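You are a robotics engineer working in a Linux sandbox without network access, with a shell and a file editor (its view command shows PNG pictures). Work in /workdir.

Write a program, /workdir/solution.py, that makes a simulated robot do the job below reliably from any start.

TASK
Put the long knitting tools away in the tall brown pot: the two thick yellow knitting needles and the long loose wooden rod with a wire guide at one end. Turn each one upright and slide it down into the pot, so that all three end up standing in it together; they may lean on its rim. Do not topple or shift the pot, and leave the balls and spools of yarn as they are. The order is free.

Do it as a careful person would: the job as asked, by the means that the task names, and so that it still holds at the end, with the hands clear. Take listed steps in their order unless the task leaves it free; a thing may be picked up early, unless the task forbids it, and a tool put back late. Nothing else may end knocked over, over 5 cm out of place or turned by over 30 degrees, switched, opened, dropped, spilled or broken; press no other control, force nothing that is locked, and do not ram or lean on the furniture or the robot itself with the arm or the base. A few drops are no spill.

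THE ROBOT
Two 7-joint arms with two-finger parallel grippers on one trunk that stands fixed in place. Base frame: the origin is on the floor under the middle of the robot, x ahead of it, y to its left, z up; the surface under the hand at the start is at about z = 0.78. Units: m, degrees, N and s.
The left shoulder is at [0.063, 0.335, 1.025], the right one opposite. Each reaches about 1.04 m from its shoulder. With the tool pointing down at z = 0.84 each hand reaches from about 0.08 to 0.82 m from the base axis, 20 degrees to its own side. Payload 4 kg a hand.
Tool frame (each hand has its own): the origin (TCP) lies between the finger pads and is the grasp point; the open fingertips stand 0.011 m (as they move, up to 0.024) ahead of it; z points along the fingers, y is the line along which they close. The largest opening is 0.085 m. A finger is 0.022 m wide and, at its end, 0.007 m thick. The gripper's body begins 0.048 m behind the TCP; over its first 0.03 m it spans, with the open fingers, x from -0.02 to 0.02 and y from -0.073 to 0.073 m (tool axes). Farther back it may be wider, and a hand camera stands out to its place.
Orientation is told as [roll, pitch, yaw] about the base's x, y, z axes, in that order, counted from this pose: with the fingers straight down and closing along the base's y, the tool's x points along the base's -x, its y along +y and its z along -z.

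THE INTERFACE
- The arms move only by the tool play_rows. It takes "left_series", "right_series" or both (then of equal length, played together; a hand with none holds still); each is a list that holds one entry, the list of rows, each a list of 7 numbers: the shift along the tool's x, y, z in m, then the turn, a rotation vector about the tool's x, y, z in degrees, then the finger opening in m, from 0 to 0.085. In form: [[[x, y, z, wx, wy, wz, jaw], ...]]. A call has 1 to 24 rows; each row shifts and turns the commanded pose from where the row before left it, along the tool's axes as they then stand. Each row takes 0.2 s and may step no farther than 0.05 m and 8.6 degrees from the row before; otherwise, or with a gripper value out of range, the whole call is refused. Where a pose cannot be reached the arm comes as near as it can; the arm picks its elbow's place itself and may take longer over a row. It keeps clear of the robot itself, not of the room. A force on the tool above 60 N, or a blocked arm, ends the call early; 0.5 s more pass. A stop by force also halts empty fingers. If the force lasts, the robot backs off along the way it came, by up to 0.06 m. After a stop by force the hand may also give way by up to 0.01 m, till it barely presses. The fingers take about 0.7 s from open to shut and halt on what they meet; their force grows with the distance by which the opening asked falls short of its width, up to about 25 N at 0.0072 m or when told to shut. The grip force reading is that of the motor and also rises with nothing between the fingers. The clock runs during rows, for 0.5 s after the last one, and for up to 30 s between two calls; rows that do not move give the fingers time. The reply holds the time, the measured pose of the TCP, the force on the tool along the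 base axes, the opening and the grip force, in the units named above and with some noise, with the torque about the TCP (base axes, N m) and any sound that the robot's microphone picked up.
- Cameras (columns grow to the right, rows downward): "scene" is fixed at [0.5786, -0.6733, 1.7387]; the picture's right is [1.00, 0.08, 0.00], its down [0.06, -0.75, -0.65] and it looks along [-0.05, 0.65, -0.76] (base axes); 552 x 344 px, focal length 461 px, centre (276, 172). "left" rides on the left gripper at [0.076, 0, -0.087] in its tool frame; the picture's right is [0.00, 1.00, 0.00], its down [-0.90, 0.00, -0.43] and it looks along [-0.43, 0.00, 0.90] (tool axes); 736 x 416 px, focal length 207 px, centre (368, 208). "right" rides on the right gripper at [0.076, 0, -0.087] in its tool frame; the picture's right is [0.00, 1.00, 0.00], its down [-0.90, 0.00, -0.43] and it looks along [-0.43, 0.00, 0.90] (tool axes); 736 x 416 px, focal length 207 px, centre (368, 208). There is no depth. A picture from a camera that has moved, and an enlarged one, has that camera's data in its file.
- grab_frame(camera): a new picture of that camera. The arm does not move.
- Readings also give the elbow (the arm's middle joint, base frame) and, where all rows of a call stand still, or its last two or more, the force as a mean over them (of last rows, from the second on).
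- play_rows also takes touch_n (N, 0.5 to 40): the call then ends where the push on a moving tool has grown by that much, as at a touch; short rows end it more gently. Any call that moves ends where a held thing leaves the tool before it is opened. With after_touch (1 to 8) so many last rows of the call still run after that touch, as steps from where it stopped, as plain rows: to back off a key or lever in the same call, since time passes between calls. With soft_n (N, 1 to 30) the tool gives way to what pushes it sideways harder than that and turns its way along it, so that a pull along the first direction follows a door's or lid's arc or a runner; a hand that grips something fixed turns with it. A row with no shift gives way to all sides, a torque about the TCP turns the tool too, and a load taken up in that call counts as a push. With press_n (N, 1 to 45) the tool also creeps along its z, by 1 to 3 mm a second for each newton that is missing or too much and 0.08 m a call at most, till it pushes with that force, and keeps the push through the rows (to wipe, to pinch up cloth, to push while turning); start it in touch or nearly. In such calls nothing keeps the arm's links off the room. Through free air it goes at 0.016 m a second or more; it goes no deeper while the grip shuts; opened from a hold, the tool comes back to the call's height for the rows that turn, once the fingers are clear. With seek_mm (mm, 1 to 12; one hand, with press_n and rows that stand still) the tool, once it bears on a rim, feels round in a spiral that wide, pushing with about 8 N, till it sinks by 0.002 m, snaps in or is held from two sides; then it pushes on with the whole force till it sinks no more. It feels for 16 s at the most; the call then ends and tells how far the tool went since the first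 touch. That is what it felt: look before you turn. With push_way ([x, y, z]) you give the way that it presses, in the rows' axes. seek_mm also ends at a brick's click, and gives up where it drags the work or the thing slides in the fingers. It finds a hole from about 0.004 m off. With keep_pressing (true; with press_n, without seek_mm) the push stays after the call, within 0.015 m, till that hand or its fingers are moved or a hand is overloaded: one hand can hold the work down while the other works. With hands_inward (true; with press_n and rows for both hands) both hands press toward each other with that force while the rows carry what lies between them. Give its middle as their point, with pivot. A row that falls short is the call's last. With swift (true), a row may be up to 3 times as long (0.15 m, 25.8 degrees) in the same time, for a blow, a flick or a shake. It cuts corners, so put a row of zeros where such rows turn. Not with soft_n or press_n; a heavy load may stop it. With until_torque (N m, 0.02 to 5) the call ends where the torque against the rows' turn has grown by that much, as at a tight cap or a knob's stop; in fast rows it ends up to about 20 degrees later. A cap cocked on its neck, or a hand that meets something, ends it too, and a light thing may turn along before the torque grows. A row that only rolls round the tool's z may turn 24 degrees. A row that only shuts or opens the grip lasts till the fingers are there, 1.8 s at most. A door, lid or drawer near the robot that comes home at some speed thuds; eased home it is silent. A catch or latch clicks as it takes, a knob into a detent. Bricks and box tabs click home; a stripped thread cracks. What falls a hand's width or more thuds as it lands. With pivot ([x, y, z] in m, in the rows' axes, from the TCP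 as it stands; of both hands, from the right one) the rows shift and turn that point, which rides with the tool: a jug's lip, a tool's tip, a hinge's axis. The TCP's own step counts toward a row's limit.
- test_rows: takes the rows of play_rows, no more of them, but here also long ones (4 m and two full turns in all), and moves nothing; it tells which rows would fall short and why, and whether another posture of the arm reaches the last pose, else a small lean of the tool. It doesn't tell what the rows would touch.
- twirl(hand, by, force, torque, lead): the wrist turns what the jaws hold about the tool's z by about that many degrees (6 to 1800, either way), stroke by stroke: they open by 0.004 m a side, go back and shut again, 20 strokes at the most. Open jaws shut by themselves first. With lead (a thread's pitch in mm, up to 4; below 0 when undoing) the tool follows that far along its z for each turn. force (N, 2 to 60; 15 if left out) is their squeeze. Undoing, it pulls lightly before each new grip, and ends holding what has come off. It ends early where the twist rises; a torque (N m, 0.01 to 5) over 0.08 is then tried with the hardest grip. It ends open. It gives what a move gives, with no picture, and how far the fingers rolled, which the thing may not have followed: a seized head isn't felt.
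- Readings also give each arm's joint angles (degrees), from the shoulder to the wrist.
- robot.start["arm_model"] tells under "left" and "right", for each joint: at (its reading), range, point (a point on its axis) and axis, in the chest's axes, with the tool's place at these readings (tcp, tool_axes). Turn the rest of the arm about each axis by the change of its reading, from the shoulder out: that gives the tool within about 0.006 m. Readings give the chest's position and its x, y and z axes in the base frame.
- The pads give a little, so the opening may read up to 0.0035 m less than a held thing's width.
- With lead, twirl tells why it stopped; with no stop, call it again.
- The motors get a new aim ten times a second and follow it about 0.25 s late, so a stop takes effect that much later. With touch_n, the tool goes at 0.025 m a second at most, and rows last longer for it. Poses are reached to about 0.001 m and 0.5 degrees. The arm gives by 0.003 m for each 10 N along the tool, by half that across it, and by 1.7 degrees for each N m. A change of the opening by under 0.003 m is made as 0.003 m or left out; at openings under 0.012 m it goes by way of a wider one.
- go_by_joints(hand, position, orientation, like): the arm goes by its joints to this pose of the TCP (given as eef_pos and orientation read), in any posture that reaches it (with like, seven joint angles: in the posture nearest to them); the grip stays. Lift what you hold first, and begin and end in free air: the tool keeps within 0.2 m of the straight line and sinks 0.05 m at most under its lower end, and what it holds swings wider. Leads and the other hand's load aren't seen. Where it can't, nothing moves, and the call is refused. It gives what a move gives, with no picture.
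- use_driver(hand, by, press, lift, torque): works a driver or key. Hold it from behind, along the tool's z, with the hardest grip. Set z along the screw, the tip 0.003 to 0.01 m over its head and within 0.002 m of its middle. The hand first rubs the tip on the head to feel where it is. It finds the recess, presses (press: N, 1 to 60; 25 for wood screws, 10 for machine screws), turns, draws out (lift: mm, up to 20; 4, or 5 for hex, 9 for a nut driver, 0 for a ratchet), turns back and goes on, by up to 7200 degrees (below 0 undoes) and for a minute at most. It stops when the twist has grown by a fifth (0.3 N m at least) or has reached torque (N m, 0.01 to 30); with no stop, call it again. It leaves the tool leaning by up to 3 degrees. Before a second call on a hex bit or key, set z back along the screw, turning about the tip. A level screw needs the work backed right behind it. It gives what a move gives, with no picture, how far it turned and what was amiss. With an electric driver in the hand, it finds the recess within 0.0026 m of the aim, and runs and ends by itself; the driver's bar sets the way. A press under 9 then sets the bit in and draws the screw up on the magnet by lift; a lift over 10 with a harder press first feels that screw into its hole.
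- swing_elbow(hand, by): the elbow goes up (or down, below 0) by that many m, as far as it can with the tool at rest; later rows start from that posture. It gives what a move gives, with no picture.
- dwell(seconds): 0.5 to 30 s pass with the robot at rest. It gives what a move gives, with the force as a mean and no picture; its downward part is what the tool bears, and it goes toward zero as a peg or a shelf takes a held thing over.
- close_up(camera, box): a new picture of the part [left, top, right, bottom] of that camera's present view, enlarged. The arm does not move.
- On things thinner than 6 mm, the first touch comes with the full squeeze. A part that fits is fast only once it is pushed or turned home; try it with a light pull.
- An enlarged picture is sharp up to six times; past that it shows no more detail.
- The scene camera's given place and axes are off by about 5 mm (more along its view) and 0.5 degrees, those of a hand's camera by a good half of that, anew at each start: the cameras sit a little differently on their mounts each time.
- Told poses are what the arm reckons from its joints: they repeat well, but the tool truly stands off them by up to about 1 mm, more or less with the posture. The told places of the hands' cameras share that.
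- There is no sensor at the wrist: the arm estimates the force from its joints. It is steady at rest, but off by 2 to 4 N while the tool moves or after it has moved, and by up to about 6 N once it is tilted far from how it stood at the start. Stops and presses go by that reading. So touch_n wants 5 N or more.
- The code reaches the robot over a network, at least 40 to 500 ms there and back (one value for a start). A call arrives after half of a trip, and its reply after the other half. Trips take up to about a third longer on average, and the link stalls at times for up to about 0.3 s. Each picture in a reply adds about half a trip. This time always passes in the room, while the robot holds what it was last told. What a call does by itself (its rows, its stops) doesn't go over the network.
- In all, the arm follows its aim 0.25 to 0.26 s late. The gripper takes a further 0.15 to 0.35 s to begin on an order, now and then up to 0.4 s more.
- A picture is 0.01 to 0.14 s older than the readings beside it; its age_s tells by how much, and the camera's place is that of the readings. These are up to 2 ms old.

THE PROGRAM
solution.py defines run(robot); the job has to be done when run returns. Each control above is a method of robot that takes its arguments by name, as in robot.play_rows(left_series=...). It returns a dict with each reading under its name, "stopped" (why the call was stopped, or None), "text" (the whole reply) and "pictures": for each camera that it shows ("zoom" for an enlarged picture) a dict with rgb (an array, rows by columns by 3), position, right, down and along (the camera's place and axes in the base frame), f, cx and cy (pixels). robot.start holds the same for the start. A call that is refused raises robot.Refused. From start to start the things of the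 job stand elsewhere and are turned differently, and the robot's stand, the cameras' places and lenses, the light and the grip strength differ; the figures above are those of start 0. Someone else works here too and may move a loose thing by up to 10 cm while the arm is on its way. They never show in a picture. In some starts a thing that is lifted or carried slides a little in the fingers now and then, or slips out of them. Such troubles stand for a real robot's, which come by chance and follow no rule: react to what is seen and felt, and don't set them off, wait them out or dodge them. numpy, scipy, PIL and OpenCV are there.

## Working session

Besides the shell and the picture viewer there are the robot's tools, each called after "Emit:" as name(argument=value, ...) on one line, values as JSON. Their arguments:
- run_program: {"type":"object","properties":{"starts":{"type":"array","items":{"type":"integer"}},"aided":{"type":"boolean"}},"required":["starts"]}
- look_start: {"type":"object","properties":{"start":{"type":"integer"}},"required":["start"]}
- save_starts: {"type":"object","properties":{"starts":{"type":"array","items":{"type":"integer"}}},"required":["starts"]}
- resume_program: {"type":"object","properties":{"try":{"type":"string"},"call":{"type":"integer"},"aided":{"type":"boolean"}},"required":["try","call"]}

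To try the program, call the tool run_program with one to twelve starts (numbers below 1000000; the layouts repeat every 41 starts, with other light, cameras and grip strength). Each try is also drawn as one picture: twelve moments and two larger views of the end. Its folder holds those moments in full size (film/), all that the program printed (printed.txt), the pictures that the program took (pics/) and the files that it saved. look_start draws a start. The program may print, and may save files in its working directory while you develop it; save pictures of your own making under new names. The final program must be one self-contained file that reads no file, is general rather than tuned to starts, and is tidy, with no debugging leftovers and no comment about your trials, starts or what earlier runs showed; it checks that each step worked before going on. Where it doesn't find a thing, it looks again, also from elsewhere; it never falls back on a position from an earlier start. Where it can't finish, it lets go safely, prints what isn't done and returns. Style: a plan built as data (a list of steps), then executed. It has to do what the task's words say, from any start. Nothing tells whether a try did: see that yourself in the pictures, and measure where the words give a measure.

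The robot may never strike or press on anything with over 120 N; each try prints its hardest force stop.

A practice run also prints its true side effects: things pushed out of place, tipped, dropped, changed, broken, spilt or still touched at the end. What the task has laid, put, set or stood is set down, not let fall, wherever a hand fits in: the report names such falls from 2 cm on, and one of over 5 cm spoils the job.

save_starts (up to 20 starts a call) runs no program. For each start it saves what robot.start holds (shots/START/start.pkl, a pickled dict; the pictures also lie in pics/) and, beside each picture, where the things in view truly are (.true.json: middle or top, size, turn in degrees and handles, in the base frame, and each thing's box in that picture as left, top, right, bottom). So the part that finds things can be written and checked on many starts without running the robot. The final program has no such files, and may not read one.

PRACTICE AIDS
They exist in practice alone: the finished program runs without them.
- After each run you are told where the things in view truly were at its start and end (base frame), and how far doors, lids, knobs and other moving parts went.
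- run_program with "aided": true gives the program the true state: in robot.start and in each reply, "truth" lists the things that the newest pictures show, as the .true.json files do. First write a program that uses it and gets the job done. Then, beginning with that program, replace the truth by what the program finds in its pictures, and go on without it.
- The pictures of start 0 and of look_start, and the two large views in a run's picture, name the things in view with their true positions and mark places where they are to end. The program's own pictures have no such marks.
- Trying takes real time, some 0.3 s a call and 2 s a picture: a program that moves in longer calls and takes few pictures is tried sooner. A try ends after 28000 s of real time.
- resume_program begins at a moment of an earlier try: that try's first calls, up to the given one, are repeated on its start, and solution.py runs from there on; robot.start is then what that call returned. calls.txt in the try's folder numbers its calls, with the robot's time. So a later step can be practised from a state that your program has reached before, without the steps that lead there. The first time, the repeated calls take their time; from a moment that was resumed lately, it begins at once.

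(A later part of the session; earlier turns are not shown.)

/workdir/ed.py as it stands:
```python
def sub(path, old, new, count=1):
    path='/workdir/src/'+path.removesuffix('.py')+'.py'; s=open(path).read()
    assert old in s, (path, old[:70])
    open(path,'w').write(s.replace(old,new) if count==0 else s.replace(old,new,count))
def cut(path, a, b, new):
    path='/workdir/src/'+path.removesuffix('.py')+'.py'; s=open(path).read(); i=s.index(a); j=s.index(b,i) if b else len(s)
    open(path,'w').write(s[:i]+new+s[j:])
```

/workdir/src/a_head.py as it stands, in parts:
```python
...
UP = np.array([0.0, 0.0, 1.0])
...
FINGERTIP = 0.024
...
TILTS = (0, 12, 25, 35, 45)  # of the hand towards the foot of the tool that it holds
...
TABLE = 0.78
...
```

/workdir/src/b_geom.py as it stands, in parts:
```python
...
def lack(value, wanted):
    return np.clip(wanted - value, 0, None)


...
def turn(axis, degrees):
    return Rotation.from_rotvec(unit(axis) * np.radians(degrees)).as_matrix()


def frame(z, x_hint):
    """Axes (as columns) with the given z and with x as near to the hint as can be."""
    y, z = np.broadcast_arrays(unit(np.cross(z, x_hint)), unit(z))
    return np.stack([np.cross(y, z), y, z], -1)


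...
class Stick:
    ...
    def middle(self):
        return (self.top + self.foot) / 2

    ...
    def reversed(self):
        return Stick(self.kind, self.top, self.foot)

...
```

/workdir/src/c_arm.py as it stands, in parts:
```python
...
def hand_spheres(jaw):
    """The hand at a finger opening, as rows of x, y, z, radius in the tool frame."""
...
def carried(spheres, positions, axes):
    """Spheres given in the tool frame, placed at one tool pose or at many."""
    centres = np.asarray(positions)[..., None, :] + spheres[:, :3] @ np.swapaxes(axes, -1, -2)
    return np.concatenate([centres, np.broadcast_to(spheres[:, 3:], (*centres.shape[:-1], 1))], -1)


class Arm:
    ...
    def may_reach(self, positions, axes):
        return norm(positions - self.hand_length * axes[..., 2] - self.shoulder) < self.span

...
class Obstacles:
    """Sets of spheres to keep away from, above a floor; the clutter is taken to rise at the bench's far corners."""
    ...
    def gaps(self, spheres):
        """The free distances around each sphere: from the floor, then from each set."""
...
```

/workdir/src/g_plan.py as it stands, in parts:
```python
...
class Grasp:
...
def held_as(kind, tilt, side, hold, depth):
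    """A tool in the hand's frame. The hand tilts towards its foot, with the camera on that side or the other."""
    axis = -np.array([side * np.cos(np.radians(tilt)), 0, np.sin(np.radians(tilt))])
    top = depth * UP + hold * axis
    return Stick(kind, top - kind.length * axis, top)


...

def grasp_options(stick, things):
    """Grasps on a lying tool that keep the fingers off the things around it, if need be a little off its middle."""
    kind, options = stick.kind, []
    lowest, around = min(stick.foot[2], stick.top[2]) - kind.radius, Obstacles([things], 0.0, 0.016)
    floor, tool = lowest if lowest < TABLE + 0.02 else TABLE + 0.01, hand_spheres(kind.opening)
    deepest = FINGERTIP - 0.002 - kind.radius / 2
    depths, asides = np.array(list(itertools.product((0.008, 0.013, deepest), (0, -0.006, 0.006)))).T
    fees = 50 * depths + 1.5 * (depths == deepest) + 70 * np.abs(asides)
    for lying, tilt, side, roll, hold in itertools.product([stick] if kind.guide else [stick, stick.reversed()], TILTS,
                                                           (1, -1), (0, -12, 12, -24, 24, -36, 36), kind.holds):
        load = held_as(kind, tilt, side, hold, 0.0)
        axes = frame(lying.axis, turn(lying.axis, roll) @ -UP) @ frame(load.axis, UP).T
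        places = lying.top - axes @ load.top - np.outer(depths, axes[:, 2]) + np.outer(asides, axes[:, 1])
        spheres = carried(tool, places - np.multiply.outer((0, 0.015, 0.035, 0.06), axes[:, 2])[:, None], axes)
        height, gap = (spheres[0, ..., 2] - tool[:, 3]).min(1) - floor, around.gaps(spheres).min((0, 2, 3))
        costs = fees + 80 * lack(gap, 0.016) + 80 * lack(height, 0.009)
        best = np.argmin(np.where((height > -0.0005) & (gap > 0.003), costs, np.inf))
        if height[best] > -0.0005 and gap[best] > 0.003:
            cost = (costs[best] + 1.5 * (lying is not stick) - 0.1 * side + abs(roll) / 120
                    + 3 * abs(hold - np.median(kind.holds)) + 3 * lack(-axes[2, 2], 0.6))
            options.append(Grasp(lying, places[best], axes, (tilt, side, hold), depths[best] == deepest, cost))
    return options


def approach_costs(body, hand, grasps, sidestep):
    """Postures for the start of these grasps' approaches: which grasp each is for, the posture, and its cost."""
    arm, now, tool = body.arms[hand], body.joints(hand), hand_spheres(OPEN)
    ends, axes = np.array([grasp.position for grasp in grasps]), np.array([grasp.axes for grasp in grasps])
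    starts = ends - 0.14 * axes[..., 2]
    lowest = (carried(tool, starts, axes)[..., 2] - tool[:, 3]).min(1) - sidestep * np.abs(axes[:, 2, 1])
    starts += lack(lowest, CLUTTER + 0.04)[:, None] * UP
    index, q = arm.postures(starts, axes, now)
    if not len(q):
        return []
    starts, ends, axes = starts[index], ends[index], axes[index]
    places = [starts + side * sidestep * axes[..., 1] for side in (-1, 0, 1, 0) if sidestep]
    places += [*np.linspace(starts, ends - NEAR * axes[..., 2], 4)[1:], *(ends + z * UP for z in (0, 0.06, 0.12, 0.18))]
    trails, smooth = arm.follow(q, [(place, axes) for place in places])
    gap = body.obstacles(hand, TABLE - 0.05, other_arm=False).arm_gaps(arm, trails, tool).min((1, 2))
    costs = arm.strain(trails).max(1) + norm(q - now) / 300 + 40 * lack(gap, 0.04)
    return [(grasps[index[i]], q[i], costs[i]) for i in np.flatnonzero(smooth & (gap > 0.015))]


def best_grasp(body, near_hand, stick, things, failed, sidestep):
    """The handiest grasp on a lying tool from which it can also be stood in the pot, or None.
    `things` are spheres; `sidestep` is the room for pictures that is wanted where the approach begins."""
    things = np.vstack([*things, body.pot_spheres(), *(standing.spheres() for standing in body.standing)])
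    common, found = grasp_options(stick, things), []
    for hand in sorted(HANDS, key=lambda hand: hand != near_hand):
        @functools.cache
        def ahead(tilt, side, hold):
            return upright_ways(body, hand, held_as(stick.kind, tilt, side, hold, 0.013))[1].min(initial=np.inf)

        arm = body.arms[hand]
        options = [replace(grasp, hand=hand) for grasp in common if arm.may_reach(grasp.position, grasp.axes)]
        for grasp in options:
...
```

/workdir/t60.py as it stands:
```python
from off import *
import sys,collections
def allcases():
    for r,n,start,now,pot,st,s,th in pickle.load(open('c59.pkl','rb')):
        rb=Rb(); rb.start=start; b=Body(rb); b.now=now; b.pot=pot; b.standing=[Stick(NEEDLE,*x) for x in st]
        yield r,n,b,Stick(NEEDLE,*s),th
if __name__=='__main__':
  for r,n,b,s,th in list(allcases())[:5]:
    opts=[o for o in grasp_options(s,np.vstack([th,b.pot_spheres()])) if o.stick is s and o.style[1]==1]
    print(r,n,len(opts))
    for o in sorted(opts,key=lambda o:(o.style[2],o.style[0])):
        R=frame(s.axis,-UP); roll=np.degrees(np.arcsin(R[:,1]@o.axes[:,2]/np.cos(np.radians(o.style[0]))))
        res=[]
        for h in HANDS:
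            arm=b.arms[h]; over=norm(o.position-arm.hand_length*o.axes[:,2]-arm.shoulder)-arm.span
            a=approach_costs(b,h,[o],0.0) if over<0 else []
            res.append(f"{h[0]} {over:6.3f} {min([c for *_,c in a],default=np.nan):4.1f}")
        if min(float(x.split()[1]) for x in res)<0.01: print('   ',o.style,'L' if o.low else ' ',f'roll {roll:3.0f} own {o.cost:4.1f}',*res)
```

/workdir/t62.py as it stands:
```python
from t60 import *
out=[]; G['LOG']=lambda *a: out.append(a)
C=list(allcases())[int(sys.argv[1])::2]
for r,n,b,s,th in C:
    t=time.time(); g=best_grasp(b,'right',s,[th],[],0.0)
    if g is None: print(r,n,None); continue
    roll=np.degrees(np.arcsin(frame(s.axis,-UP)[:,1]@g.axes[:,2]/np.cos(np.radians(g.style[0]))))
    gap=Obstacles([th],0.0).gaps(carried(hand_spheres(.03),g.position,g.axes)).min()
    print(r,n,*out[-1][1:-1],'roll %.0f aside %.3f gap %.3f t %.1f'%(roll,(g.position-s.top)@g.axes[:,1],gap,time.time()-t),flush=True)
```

```bash
cd /workdir && cat > e_l.py <<'EOF'
from ed import *
cut('g_plan', 'def grasp_options(', 'def approach_costs(', '''def grasp_options(stick, things, arms):
    """Grasps on a lying tool that keep the fingers off the things around it, if need be a little off its middle."""
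    kind, options = stick.kind, []
    lowest, around = min(stick.foot[2], stick.top[2]) - kind.radius, Obstacles([things], 0.0, 0.016)
    floor, tool = lowest if lowest < TABLE + 0.02 else TABLE + 0.01, hand_spheres(kind.opening)
    at_tips = FINGERTIP - 0.002 - kind.radius / 2
    depths, asides = np.array(list(itertools.product((0.008, 0.013, 0.0165, at_tips), (0, -0.006, 0.006)))).T
    low, fees = depths == at_tips, 50 * depths + 150 * lack(FINGERTIP - depths, 0.01) + 70 * np.abs(asides)
    for lying, tilt, side, roll, hold in itertools.product([stick] if kind.guide else [stick, stick.reversed()], TILTS,
                                                           (1, -1), (0, -12, 12, -24, 24, -36, 36), kind.holds):
        load = held_as(kind, tilt, side, hold, 0.0)
        axes = frame(lying.axis, turn(lying.axis, roll) @ -UP) @ frame(load.axis, UP).T
        places = lying.top - axes @ load.top - np.outer(depths, axes[:, 2]) + np.outer(asides, axes[:, 1])
        height = (carried(tool, places, axes)[..., 2] - tool[:, 3]).min(1) - floor
        able = np.flatnonzero(height > np.where(low, -0.0005, 0.004))
        if not len(able) or not any(arm.may_reach(places[-1], axes) for arm in arms):
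            continue
        approach = places[able] - np.multiply.outer((0, 0.015, 0.035, 0.06), axes[:, 2])[:, None]
        gap, steepness = around.gaps(carried(tool, approach, axes)).min((0, 2, 3)), -axes[2, 2]
        costs = (fees + 80 * lack(height, 0.009) + low * (0.6 + 6 * (1 - steepness)))[able]
        costs += np.where(gap > 0, 80 * lack(gap, 0.016) + 150 * lack(gap, 0.003), np.inf)
        if np.isfinite(costs.min()):
            best = able[costs.argmin()]
            cost = (costs.min() + 1.5 * (lying is not stick) - 0.1 * side + abs(roll) / 120
                    + 3 * abs(hold - np.median(kind.holds)) + 3 * lack(steepness, 0.6))
            options.append(Grasp(lying, places[best], axes, (tilt, side, hold), low[best], cost))
    return options


''')
sub('g_plan', "grasp_options(stick, things), []", "grasp_options(stick, things, body.arms.values()), []")
EOF
python3 e_l.py; sed -i "s/'roll %.0f aside %.3f gap %.3f t %.1f'%(roll,/'depth %.4f roll %.0f aside %.3f gap %.3f t %.1f'%((s.nearest(g.position)-g.position)@g.axes[:,2]\/np.cos(np.radians(g.style[0]))**2,roll,/" t62.py; python3 t62.py 0 > o55a.txt 2>&1 & python3 t62.py 1 > o55b.txt 2>&1; wait; cat o55a.txt o55b.txt
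```

```text
022_start134 22 right (45, 1, 0.135)  down 0.37 own 4.29 total 5.11 depth 0.0165 roll -36 aside 0.006 gap 0.000 t 1.5
022_start134 43 right (35, 1, 0.09)  down 0.58 own 1.53 total 1.98 depth 0.0130 roll -24 aside 0.000 gap 0.012 t 1.4
022_start133 22 right (25, 1, 0.135)  down 0.69 own 2.17 total 2.98 depth 0.0080 roll -24 aside 0.006 gap 0.003 t 2.5
022_start112 29 right (35, 1, 0.135)  down 0.49 own 1.91 total 2.75 depth 0.0080 roll -36 aside 0.000 gap 0.006 t 2.4
021_start30 33 right (35, 1, 0.135)  down 0.5 own 2.06 total 3.95 depth 0.0080 roll -36 aside -0.000 gap 0.004 t 2.2
021_start92 32 right (25, 1, 0.11)  down 0.6 own 2.05 total 3.8 depth 0.0130 roll -36 aside 0.000 gap 0.004 t 1.7
022_start96 22 right (35, 1, 0.135)  down 0.49 own 2.01 total 2.54 depth 0.0080 roll -36 aside -0.000 gap 0.005 t 1.8
022_start91 22 right (25, 1, 0.135)  down 0.59 own 0.98 total 1.7 depth 0.0080 roll -36 aside -0.000 gap 0.013 t 2.8
023_start175 22 right (45, 1, 0.135)  down 0.38 own 3.77 total 4.65 depth 0.0130 roll -36 aside 0.006 gap 0.000 t 1.9
023_start133 22 right (35, 1, 0.135)  down 0.49 own 2.38 total 3.47 depth 0.0080 roll -36 aside 0.006 gap 0.005 t 2.5
023_start174 22 right (35, 1, 0.135)  down 0.49 own 1.94 total 2.79 depth 0.0080 roll -36 aside 0.000 gap 0.006 t 2.0
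022_start134 33 right (45, 1, 0.135)  down 0.37 own 3.04 total 4.19 depth 0.0080 roll -36 aside 0.006 gap 0.003 t 1.4
022_start142 22 right (45, 1, 0.135)  down 0.37 own 3.48 total 4.27 depth 0.0130 roll -36 aside 0.006 gap 0.002 t 1.4
022_start133 33 right (25, 1, 0.135)  down 0.68 own 1.74 total 3.02 depth 0.0080 roll -24 aside 0.000 gap 0.003 t 2.4
021_start30 22 right (25, 1, 0.11)  down 0.6 own 3.01 total 4.27 depth 0.0165 roll -36 aside -0.000 gap 0.001 t 1.9
021_start92 22 right (25, 1, 0.11)  down 0.6 own 2.9 total 4.35 depth 0.0165 roll -36 aside -0.000 gap 0.001 t 2.1
021_start101 22 right (45, 1, 0.135)  down 0.37 own 2.31 total 3.19 depth 0.0080 roll -36 aside -0.000 gap 0.005 t 1.5
017_start29 22 right (12, 1, 0.135)  down 0.89 own 2.4 total 3.38 depth 0.0080 roll -0 aside -0.006 gap 0.002 t 2.0
022_start84 22 right (25, 1, 0.135)  down 0.6 own 0.99 total 2.48 depth 0.0080 roll -36 aside 0.000 gap 0.013 t 3.0
023_start183 22 right (35, 1, 0.135)  down 0.57 own 2.91 total 3.56 depth 0.0130 roll -24 aside 0.006 gap 0.001 t 1.4
023_start153 22 right (25, 1, 0.135)  down 0.69 own 1.62 total 2.84 depth 0.0080 roll -24 aside 0.000 gap 0.004 t 2.3
023_start132 22 right (25, 1, 0.135)  down 0.6 own 1.21 total 2.14 depth 0.0080 roll -36 aside 0.000 gap 0.010 t 1.7
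```

```bash
cd /workdir && ls && cat mk.sh mkfinal.sh && ls src && wc -l src/*
```

```text
__pycache__
c59.pkl
e1.py
e_h.py
e_i.py
e_j.py
e_k.py
e_l.py
e_tidy.py
ed.py
ev.py
h53.png
kin0.py
lg.sh
lg2.sh
lib0.py
mk.sh
mkfinal.sh
mm.py
mont.py
o1
o2
o55a.txt
o55b.txt
off.py
p1.py
pf1.py
pfa.py
pics
runs
shots
solution.py
src
src_bak1
src_bak2
src_bak3
src_bak4
src_bak5
src_bak6
start0
sv.py
t1.py
t10.py
t11.py
t12.py
t13.py
t14.py
t15.py
t16.py
t17.py
t18.py
t19.py
t2.py
t20.py
t21.py
t22.py
t23.py
t24.py
t25.py
t26.py
t27.py
t28.py
t29.py
t3.py
t30.py
t31.py
t32.py
t33.py
t34.py
t35.py
t36.py
t37.py
t38.py
t39.py
t4.py
t40.py
t41.py
t42.py
t43.py
t44.py
t45.py
t46.py
t47.py
t47b.py
t48.py
t49.py
t5.py
t50.py
t51.py
t52.py
t53.py
t54.py
t55.py
t56.py
t57.py
t58.py
t59.py
t6.py
t60.py
t61.py
t62.py
t63.py
t64.py
t65.py
t66.py
t7.py
t8.py
t9.py
th55.pkl
tl.py
v
v53.png
v57.png
v61.png
#!/bin/bash
# usage: mk.sh [patch.py] -> development build
cd /workdir; cat src/[a-h]_*.py src/z_dev.py $1 > solution.py; python3 -c "import ast;ast.parse(open('/workdir/solution.py').read())" && wc -l solution.py
#!/bin/bash
cd /workdir; cat src/[a-h]_*.py | sed '/# DEV$/d' > solution.py
python3 - <<'PY'
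import ast,re
s=open('/workdir/solution.py').read().rstrip('\n')+'\n'
open('/workdir/solution.py','w').write(s)
t=ast.parse(s)
print(len(s.splitlines()),'lines; longest',max(map(len,s.splitlines())))
names=[n.name for n in ast.walk(t) if isinstance(n,(ast.FunctionDef,ast.ClassDef))]
names+=[x.id for n in t.body if isinstance(n,ast.Assign) for tg in n.targets for x in ast.walk(tg) if isinstance(x,ast.Name)]
print('unused:',[n for n in set(names) if len(re.findall(r'\b'+n+r'\b',s))<2 and not n.startswith('__')])
print('leftovers:',re.findall(r'\b(LOG|SHOW|RECORD|DEV|_tb|open\(|pickle|truth)\b',s))
for f in ast.walk(t):
    if isinstance(f,ast.FunctionDef):
        st={x.id for x in ast.walk(f) if isinstance(x,ast.Name) and isinstance(x.ctx,ast.Store)}|{a.arg for a in f.args.args}
        ld={x.id for x in ast.walk(f) if isinstance(x,ast.Name) and isinstance(x.ctx,ast.Load)}
        u=st-ld-{'_','self'}
        if u: print('unused locals',f.name,u)
PY
a_head.py
b_geom.py
c_arm.py
d_view.py
e_find.py
f_body.py
g_plan.py
h_job.py
z_collect.py
z_dev.py
   85 src/a_head.py
  139 src/b_geom.py
  176 src/c_arm.py
  154 src/d_view.py
  424 src/e_find.py
  193 src/f_body.py
  197 src/g_plan.py
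  436 src/h_job.py
   20 src/z_collect.py
   32 src/z_dev.py
 1856 total
```

```bash
cd /workdir && cat src/a_head.py src/b_geom.py src/c_arm.py src/z_dev.py
```

```text
"""Stand the two knitting needles and the wooden rod in the tall pot.

One hand takes a tool near one end, turns it upright and lowers it to the floor of the pot, while the
other hand's camera measures the pot and how the tool sits in the fingers. All places come from the
hand cameras; every move is checked first against a sphere model of the arms.
"""
import contextlib
import functools
import itertools
import warnings
from dataclasses import dataclass, replace

import cv2
import numpy as np
from scipy.optimize import least_squares
from scipy.spatial import cKDTree
from scipy.spatial.transform import Rotation

HANDS = ("left", "right")
UP = np.array([0.0, 0.0, 1.0])
TOOL_AT_REST = np.diag([-1.0, 1.0, -1.0])
CAMERA_PLACE = np.array([0.076, 0.0, -0.087])
CAMERA_PITCH = 25.6
PARKED = (-12, 0, 0, 75, 0, 70)  # joint angles that keep an arm at its own side
OPEN = 0.085
FINGERTIP = 0.024
STEREO = 0.05  # the step between pictures that are taken in a row
NEAR = 0.06  # how far before a grasp the hand takes its last look
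TILTS = (0, 12, 25, 35, 45)  # of the hand towards the foot of the tool that it holds
HOVER = 0.055  # how far a carried tool's foot waits over the rim

TABLE = 0.78
CLUTTER = TABLE + 0.11
POT_OUTER, POT_INNER = 0.045, 0.041
POT_FLOOR, POT_RIM = TABLE + 0.005, TABLE + 0.2
POINT = 0.016  # a needle's point is too thin to show, and comes on top of its length


@dataclass(frozen=True)
class Look:
    """How a tool shows in pictures; colours are mixes of log red, green and blue."""
    tints: tuple  # mixes in which it stands out by about 1 from what is beside it
    hues: tuple  # mixes, each followed by the least value that the tool's own colour has in it
    least: float  # the score from which it counts as seen


@dataclass(frozen=True)
class Kind:
    """A sort of long tool."""
    name: str
    count: int
    length: float
    radius: float
    knob: float  # its largest radius at the end that goes into the pot
    guide: float  # the reach of the wires at its other end
    opening: float  # of the fingers, before and after the grip
    holds: tuple  # distances of possible grips from its top
    lying: Look
    upright: Look

    def look(self, direction):
        return self.upright if abs(direction[2]) > 0.7 else self.lying


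NEEDLE = Kind(
    "knitting needle", count=2, length=0.385, radius=0.0035, knob=0.007, guide=0.0, opening=0.03,
    holds=(0.03, 0.05, 0.07, 0.09, 0.11, 0.135),
    lying=Look(tints=((0.5, 2.5, -3), (-5, 9, -2.5)), least=0.22,
               hues=((-1, 2, -1, 0.22), (1, -1, 0, 0.03), (1, 0, -1, 0.3))),
    upright=Look(tints=((0.5, 2.5, -3), (2, 0.5, -3)), least=0.42,
                 hues=((-1, 2, -1, 0.1), (1, -1, 0, 0.03), (1, 0, -1, 0.5))))
ROD = Kind(
    "wooden rod", count=1, length=0.32, radius=0.007, knob=0.007, guide=0.056, opening=0.04,
    holds=(0.04, 0.05, 0.06),
    lying=Look(tints=((0.5, -10.5, 11.5), (1, 1, 1), (3.5, 0.5, -2.5)), least=0.3,
               hues=((-1, 2, -1, -0.1), (1, -2, 1, -0.15), (1, 0, -1, 0.05), (-1, 0, 1, -1), (0.5, 0, 0, 2.1))),
    upright=Look(tints=((0.5, -10.5, 11.5), (1, 1, 1), (4, 0, -4), (3, -5, 0)), least=0.35,
                 hues=((-1, 2, -1, -0.18), (1, -2, 1, -0.12), (1, 0, -1, 0.2), (-1, 0, 1, -1.1), (0.5, 0, 0, 2))))
KINDS = (NEEDLE, ROD)


class Setback(Exception):
    """A step did not work out."""


# ---------------------------------------------------------------- geometry

def norm(v):
    return np.linalg.norm(v, axis=-1)


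def unit(v):
    v = np.asarray(v, float)
    return v / (norm(v)[..., None] + 1e-12)


def lack(value, wanted):
    return np.clip(wanted - value, 0, None)


def level(v):
    return np.asarray(v) * (1.0, 1.0, 0.0)


def heading(degrees):
    angle = np.radians(degrees)
    return np.stack([np.cos(angle), np.sin(angle), np.zeros_like(angle)], -1)


def turn(axis, degrees):
    return Rotation.from_rotvec(unit(axis) * np.radians(degrees)).as_matrix()


def frame(z, x_hint):
    """Axes (as columns) with the given z and with x as near to the hint as can be."""
    y, z = np.broadcast_arrays(unit(np.cross(z, x_hint)), unit(z))
    return np.stack([np.cross(y, z), y, z], -1)


def between(a, b, spacing):
    return np.linspace(a, b, int(norm(np.subtract(b, a)) / spacing) + 2)


def sheet(centre, u, v, half_u, half_v, step):
    """A grid of points on a plane."""
    a, b = np.meshgrid(np.arange(-half_u, half_u, step), np.arange(-half_v, half_v, step))
    return np.asarray(centre) + a[..., None] * u + b[..., None] * v


def poses_between(start, end, step=0.045, degrees=8.0):
    """Evenly spaced poses on the straight way from one pose to another, without the first."""
    (p0, r0), (p1, r1) = start, end
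    swing = Rotation.from_matrix(r0.T @ r1).as_rotvec()
    count = int(max(norm(p1 - p0) / step, np.degrees(norm(swing)) / degrees)) + 1
    return [(p0 + s * (p1 - p0), r0 @ Rotation.from_rotvec(s * swing).as_matrix())
            for s in np.arange(1, count + 1) / count]


@dataclass(eq=False)
class Stick:
    """A long tool as a line from the end that goes into the pot to the other."""
    kind: Kind
    foot: np.ndarray
    top: np.ndarray

    @property
    def axis(self):
        return unit(self.top - self.foot)

    @property
    def middle(self):
        return (self.top + self.foot) / 2

    @property
    def upright(self):
        return abs(self.axis[2]) > 0.7

    @property
    def least(self):
        return self.kind.look(self.axis).least

    def reversed(self):
        return Stick(self.kind, self.top, self.foot)

    def moved(self, shift, axes=np.eye(3)):
        return Stick(self.kind, axes @ self.foot + shift, axes @ self.top + shift)

    def towards(self, direction):
        return self if self.axis @ direction > 0 else self.reversed()

    def nearest(self, place):
        """The point of the tool's line that is nearest to a place."""
        return self.foot + (place - self.foot) @ self.axis * self.axis

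    def slid(self, place, along):
        """The whole tool on the same line, with the point nearest to a place that far from its foot."""
        foot = self.nearest(place) - along * self.axis
        return Stick(self.kind, foot, foot + self.kind.length * self.axis)

    def seen_from(self, position, axes):
        return self.moved(-axes.T @ position, axes.T)

    def pinched(self, position, axes):
        """The tool in the plane between a hand's flat finger pads, where a grip keeps it."""
        local = self.seen_from(position, axes)
        return Stick(self.kind, local.foot * (1, 0, 1), local.top * (1, 0, 1)).moved(position, axes)

    def at_height(self, z):
        return self.foot + self.axis * (z - self.foot[2]) / self.axis[2]

    def distance(self, points):
        along = np.clip((points - self.foot) @ self.axis, 0, norm(self.top - self.foot))
        return norm(points - self.foot - along[..., None] * self.axis)

    def offset(self, other):
        """How far the other's ends lie from this one's."""
        return min(norm(self.foot - o.foot) + norm(self.top - o.top) for o in (other, other.reversed())) / 2

    def runs_along(self, other):
        """Whether the other is this very tool, or a mere part of its picture."""
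        gaps = self.distance(np.linspace(other.foot, other.top, 11))
        return np.mean(gaps < (0.01 if other.kind == self.kind or self.upright else 0.035)) > 0.7

    def lies_under(self, other):
        mine, theirs = between(self.foot, self.top, 0.003), between(other.foot, other.top, 0.003)
        gaps = norm(level(mine[:, None] - theirs))
        here, there = np.unravel_index(gaps.argmin(), gaps.shape)
        return gaps[here, there] < 0.012 and theirs[there, 2] > mine[here, 2]

    def spheres(self, spacing=0.008):
        """Rows of x, y, z, radius; the wire guide counts as a disc, since its roll is not known."""
        rows = [(*p, self.kind.radius) for p in between(self.foot, self.top + POINT * self.axis, spacing)]
        rows.append((*(self.foot + self.kind.knob * self.axis), self.kind.knob))
        if self.kind.guide:
            across = frame(self.axis, (0.31, 0.59, 0.74))
            for share, spoke in itertools.product((0.5, 1.0), heading(np.arange(0, 360, 30))):
                rows.append((*(self.top + share * self.kind.guide * across @ spoke), 0.01))
        return np.array(rows)


def of_kind(kind, sticks):
    return [stick for stick in sticks if stick.kind is kind]


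# ---------------------------------------------------------------- the arms

def hand_spheres(jaw):
    """The hand at a finger opening, as rows of x, y, z, radius in the tool frame."""
    tip = FINGERTIP - 0.057 + np.sqrt(0.057 ** 2 - (jaw / 2 - 0.006) ** 2)
    rows = [(0, 0, z, 0.04) for z in (-0.125, -0.16, -0.195, -0.23)]
    rows += [(0, 0, -0.27, 0.048), (0.084, 0, -0.104, 0.02), (0.055, 0, -0.118, 0.012),
             (-0.044, 0, -0.104, 0.024), (0, 0, -0.07, 0.022)]
    for side in (-1, 1):
        rows += [(0.06, side * 0.026, -0.158, 0.027), (0, side * 0.022, -0.088, 0.023)]
        rows += [(x, side * (jaw / 2 + 0.005), tip - back, 0.005)
                 for x in (-0.007, 0.007) for back in (0.004, 0.014, 0.026)]
        knuckle = np.array([0, side * (0.055 + 0.12 * jaw), -0.066 - 0.27 * jaw])
        joint = np.array([0, side * (0.021 + 0.55 * jaw), tip - 0.05])
        rows += [(*p, 0.013) for p in np.linspace(knuckle, joint, 4)]
        rows.append((0, side * (jaw / 2 + 0.009), tip - 0.04, 0.012))
        rows += [(x, *p, 0.009) for x in (-0.008, 0.008)
                 for p in np.linspace((side * 0.014, -0.075), (side * (jaw / 2 + 0.006), tip - 0.045), 4)]
    return np.array(rows)


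def carried(spheres, positions, axes):
    """Spheres given in the tool frame, placed at one tool pose or at many."""
    centres = np.asarray(positions)[..., None, :] + spheres[:, :3] @ np.swapaxes(axes, -1, -2)
    return np.concatenate([centres, np.broadcast_to(spheres[:, 3:], (*centres.shape[:-1], 1))], -1)


class Arm:
    """Kinematics of one arm, for many postures (rows of joint angles in degrees) at once."""
    UPPER, FORE = 7, 7

    def __init__(self, start, hand):
        model = start["arm_model"][hand]
        chest, chest_axes = np.array(start["chest position"]), np.array(start["chest axes"])
        self.zero = np.array(model["at"])
        self.low, self.high = np.array(model["range"]).T
        self.points = np.array(model["point"]) @ chest_axes + chest
        self.axes = unit(np.array(model["axis"]) @ chest_axes)
        self.tcp = np.array(model["tcp"]) @ chest_axes + chest
        self.tool = Rotation.from_matrix((np.array(model["tool_axes"]) @ chest_axes).T).as_matrix()
        self.shoulder, elbow, wrist = self.points[1::2]
        self.span, self.hand_length = norm(elbow - self.shoulder) + norm(wrist - elbow), norm(self.tcp - wrist)

    def may_reach(self, positions, axes):
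        return norm(positions - self.hand_length * axes[..., 2] - self.shoulder) < self.span

    def forward(self, q):
        """Tool positions, tool axes, joint places and joint axes."""
        q = np.atleast_2d(q)
        rot, shift = np.tile(np.eye(3), (len(q), 1, 1)), np.zeros((len(q), 3))
        places, axes = [], []
        for point, axis, angle in zip(self.points, self.axes, np.radians(q - self.zero).T):
            places.append(rot @ point + shift)
            axes.append(rot @ axis)
            rot = rot @ Rotation.from_rotvec(angle[:, None] * axis).as_matrix()
            shift = places[-1] - rot @ point
        return rot @ self.tcp + shift, rot @ self.tool, np.stack(places, 1), np.stack(axes, 1)

    def solve(self, positions, axes, q, rounds=40):
        """Least-motion postures from q to the tool poses, and whether they reach them."""
        q = np.array(np.atleast_2d(q), float)
        for _ in range(rounds):
            tcp, tool, places, joint_axes = self.forward(q)
            swing = Rotation.from_matrix(axes @ np.swapaxes(tool, 1, 2)).as_rotvec()
            error = np.concatenate([positions - tcp, 0.3 * swing], 1)
            rates = np.concatenate([np.cross(joint_axes, tcp[:, None] - places), 0.3 * joint_axes], 2)
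            damped = np.swapaxes(rates, 1, 2) @ rates + 4e-4 * np.eye(6)
            step = np.degrees(rates @ np.linalg.solve(damped, error[..., None]))[..., 0]
            step *= np.minimum(1, 25 / (np.abs(step).max(1, keepdims=True) + 1e-9))
            q = np.clip(q + step, self.low + 4, self.high - 4)
        return q, norm(error) < 0.002

    def postures(self, positions, axes, now):
        """Several postures for each tool pose: the pose's index and the joint angles."""
        positions, axes = np.reshape(positions, (-1, 3)), np.reshape(axes, (-1, 3, 3))
        seeds = [now] + [(a, 25, b, 80, c, 60, d) for a, b, c in ((0, 0, 0), (50, 40, -50), (-40, -40, 50))
                         for d in (-90, 90)]
        index = np.repeat(np.arange(len(positions)), len(seeds))
        q, reached = self.solve(positions[index], axes[index], np.tile(seeds, (len(positions), 1)))
        return index[reached], q[reached]

    def follow(self, q, poses):
        """The postures that rows through these tool poses lead to, and whether they go smoothly."""
        trail, smooth = [np.atleast_2d(q)], True
        for position, axes in poses:
            q, reached = self.solve(position, axes, trail[-1], rounds=6)
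            smooth = smooth & reached & (np.abs(q - trail[-1]).max(1) < 25)
            trail.append(q)
        return np.stack(trail, 1), smooth

    def strain(self, q):
        """A cost that grows near joint limits, a straight wrist or elbow, and for a low elbow."""
        shape, q = q.shape[:-1], q.reshape(-1, 7)
        room = np.minimum(q - self.low, self.high - q)
        near = np.clip(1 - room / 25, 0, 1) ** 2
        straight = np.clip(1 - np.abs(q[:, [3, 5]]) / 35, 0, 1) ** 2
        places = self.forward(q)[2]
        reach = unit(places[:, 5] - places[:, 1])
        elbow = unit(np.cross(np.cross(reach, places[:, 3] - places[:, 1]), reach))
        sideways = np.abs(np.sum(elbow * unit(np.cross(UP, reach)), 1))
        low = np.clip((self.shoulder[2] + 0.15 - places[:, 3, 2]) / 0.15, 0, None)
        return (near.sum(1) + straight.sum(1) + 0.5 * sideways ** 2 + low).reshape(shape)

    def spheres(self, q, tool_spheres):
        """Upper arm, forearm and whatever rides on the tool, for each posture."""
        tcp, tool, places, _ = self.forward(q)
        upper = np.linspace(places[:, 1], places[:, 3], self.UPPER, axis=1)
        fore = np.linspace(places[:, 3], places[:, 5], self.FORE, axis=1)
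        links = np.concatenate([upper, fore], 1)
        links = np.concatenate([links, np.full((*links.shape[:2], 1), 0.058)], 2)
        return np.concatenate([links, carried(tool_spheres, tcp, tool)], 1)


class Obstacles:
    """Sets of spheres to keep away from, above a floor; the clutter is taken to rise at the bench's far corners."""

    def __init__(self, sets, floor, far=0.08):
        self.floor, self.far = floor, far
        self.sets = [[(cKDTree(spheres[spheres[:, 3] == r, :3]), r) for r in np.unique(spheres[:, 3])]
                     for spheres in sets]

    def gaps(self, spheres):
        """The free distances around each sphere: from the floor, then from each set."""
        centres, radii = spheres[..., :3], spheres[..., 3]
        corner = np.minimum(centres[..., 0] - 0.7, np.abs(centres[..., 1]) - 0.25)
        nearest = [centres[..., 2] - self.floor - (self.floor >= CLUTTER) * np.clip(corner + 0.05, 0, 0.1)]
        reach = self.far + radii.max(initial=0)
        for trees in self.sets:
            distances = [tree.query(centres, distance_upper_bound=reach + radius)[0] - radius for tree, radius in trees]
            nearest.append(functools.reduce(np.minimum, distances, np.full(radii.shape, reach)))
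        return np.minimum(np.stack(nearest, -1) - radii[..., None], self.far)

    def arm_gaps(self, arm, q, tool_spheres):
        """The free distances around the arm in each posture; also those from its own links and the bench's sides."""
        body = arm.spheres(q.reshape(-1, 7), tool_spheres)
        own = np.concatenate([body[:, :arm.UPPER], body[:, :1] - (0, 0, 0.1, 0), body[:, :1] - (0, 0, 0.2, 0)], 1)
        tool = body[:, arm.UPPER + arm.FORE:]
        folded = norm(own[:, :, None, :3] - tool[:, None, :, :3]) - own[:, :, None, 3] - tool[:, None, :, 3]
        sides = 0.6 - np.abs(body[..., 1]) - body[..., 3] + np.clip(0.3 - body[..., 0], 0, None)
        gaps = np.column_stack([self.gaps(body).min(1), folded.min((1, 2)), sides.min(1)])
        return gaps.reshape(*q.shape[:-1], gaps.shape[1])


def joint_way(arm, start, goal, gaps_of):
    """Postures that lead from start to goal in straight pieces, or None. They keep a margin from each sort of
    obstacle, but for the first and last stretch where that sort is near already."""
    ends = np.array([start, goal])
    room = gaps_of(ends) - 0.004
    margins = np.clip(room.min(0), 0.02, 0.04)
    LOG("tight", *room) if room[:, 1:].min() < 0.02 else 0  # DEV

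    def spare(q):
        allowed = np.min(room + 0.0004 * norm(q[:, None] - ends)[..., None], 1)
        return np.min(gaps_of(q) - np.minimum(allowed, margins), 1)

    def clear(a, b):
        return spare(between(a, b, 4.0)).min() >= 0

    if clear(start, goal):
        return [goal]
    dice = np.random.default_rng(0)
    scatter = dice.normal(0, 1, (900, 7)) * dice.uniform(5, 45, (900, 1))
    vias = np.clip(start + dice.uniform(0, 1, (900, 1)) * (goal - start) + scatter, arm.low + 10, arm.high - 10)
    vias = vias[spare(vias) >= 0.003]
    vias = vias[np.argsort(norm(vias - start) + norm(vias - goal))][:150]
    first, last = [], []
    for via in vias:
        from_start, to_goal = clear(start, via), clear(via, goal)
        if from_start and to_goal:
            return [via, goal]
        first += [via] * bool(from_start)
        last += [via] * bool(to_goal)
    pairs = sorted(itertools.product(first, last), key=lambda pair: norm(pair[0] - pair[1]))
    return next(([a, b, goal] for a, b in pairs[:60] if clear(a, b)), None)




import pickle as _pickle, time as _time, traceback as _tb
np.set_printoptions(precision=4, suppress=True, linewidth=220)
_D = dict(views=[], t0=_time.process_time(), log=None, job=None)
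def LOG(*a):
    if _D['log'] is None: _D['log'] = open('log.txt', 'w')
    print(f"[{len(_D['views'])} cpu {_time.process_time() - _D['t0']:.0f}]", *a, file=_D['log'], flush=True)
def SHOW(s):
    a = s.axis
    return f"<{s.kind.name[:3]} foot {np.round(s.foot, 3)} top {np.round(s.top, 3)} h {np.degrees(np.arctan2(a[1], a[0])):.0f} el {np.degrees(np.arcsin(a[2])):.0f}>"
def RECORD(v, body):
    _D['views'].append(dict(camera=v.camera, body=body, mount=v.mount.copy(), pic=dict(rgb=v.rgb, f=v.f, cx=v.centre[0] + .5, cy=v.centre[1] + .5, position=v.told_position, right=v.told_axes[:, 0], down=v.told_axes[:, 1], along=v.told_axes[:, 2]), now={k: x for k, x in _D['job'].body.now.items() if k != 'pictures'}))
_run, _init, _sinit, _took0 = run, Job.__init__, Setback.__init__, Body._took
def _job_init(self, robot):
    _init(self, robot); _D['job'] = self
    if 'PATCH' in globals(): PATCH(self)
Job.__init__ = _job_init
def _setback_init(self, *a):
    _sinit(self, *a); LOG('SETBACK', *a)
Setback.__init__ = _setback_init
def _took(self, hand, reply):
    if reply['stopped']: LOG('stopped', hand, reply['clock'], reply['stopped'][:150], reply[hand + '_wrist_force'])
    return _took0(self, hand, reply)
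Body._took = _took
def run(robot):
    try: _run(robot)
    except Exception:
        LOG(_tb.format_exc()); raise
    finally:
        LOG('END', _D['job'].body.now['clock'])
        _pickle.dump(dict(views=_D['views'], start={k: x for k, x in robot.start.items() if k != 'pictures'}), open('rec.pkl', 'wb'))
```

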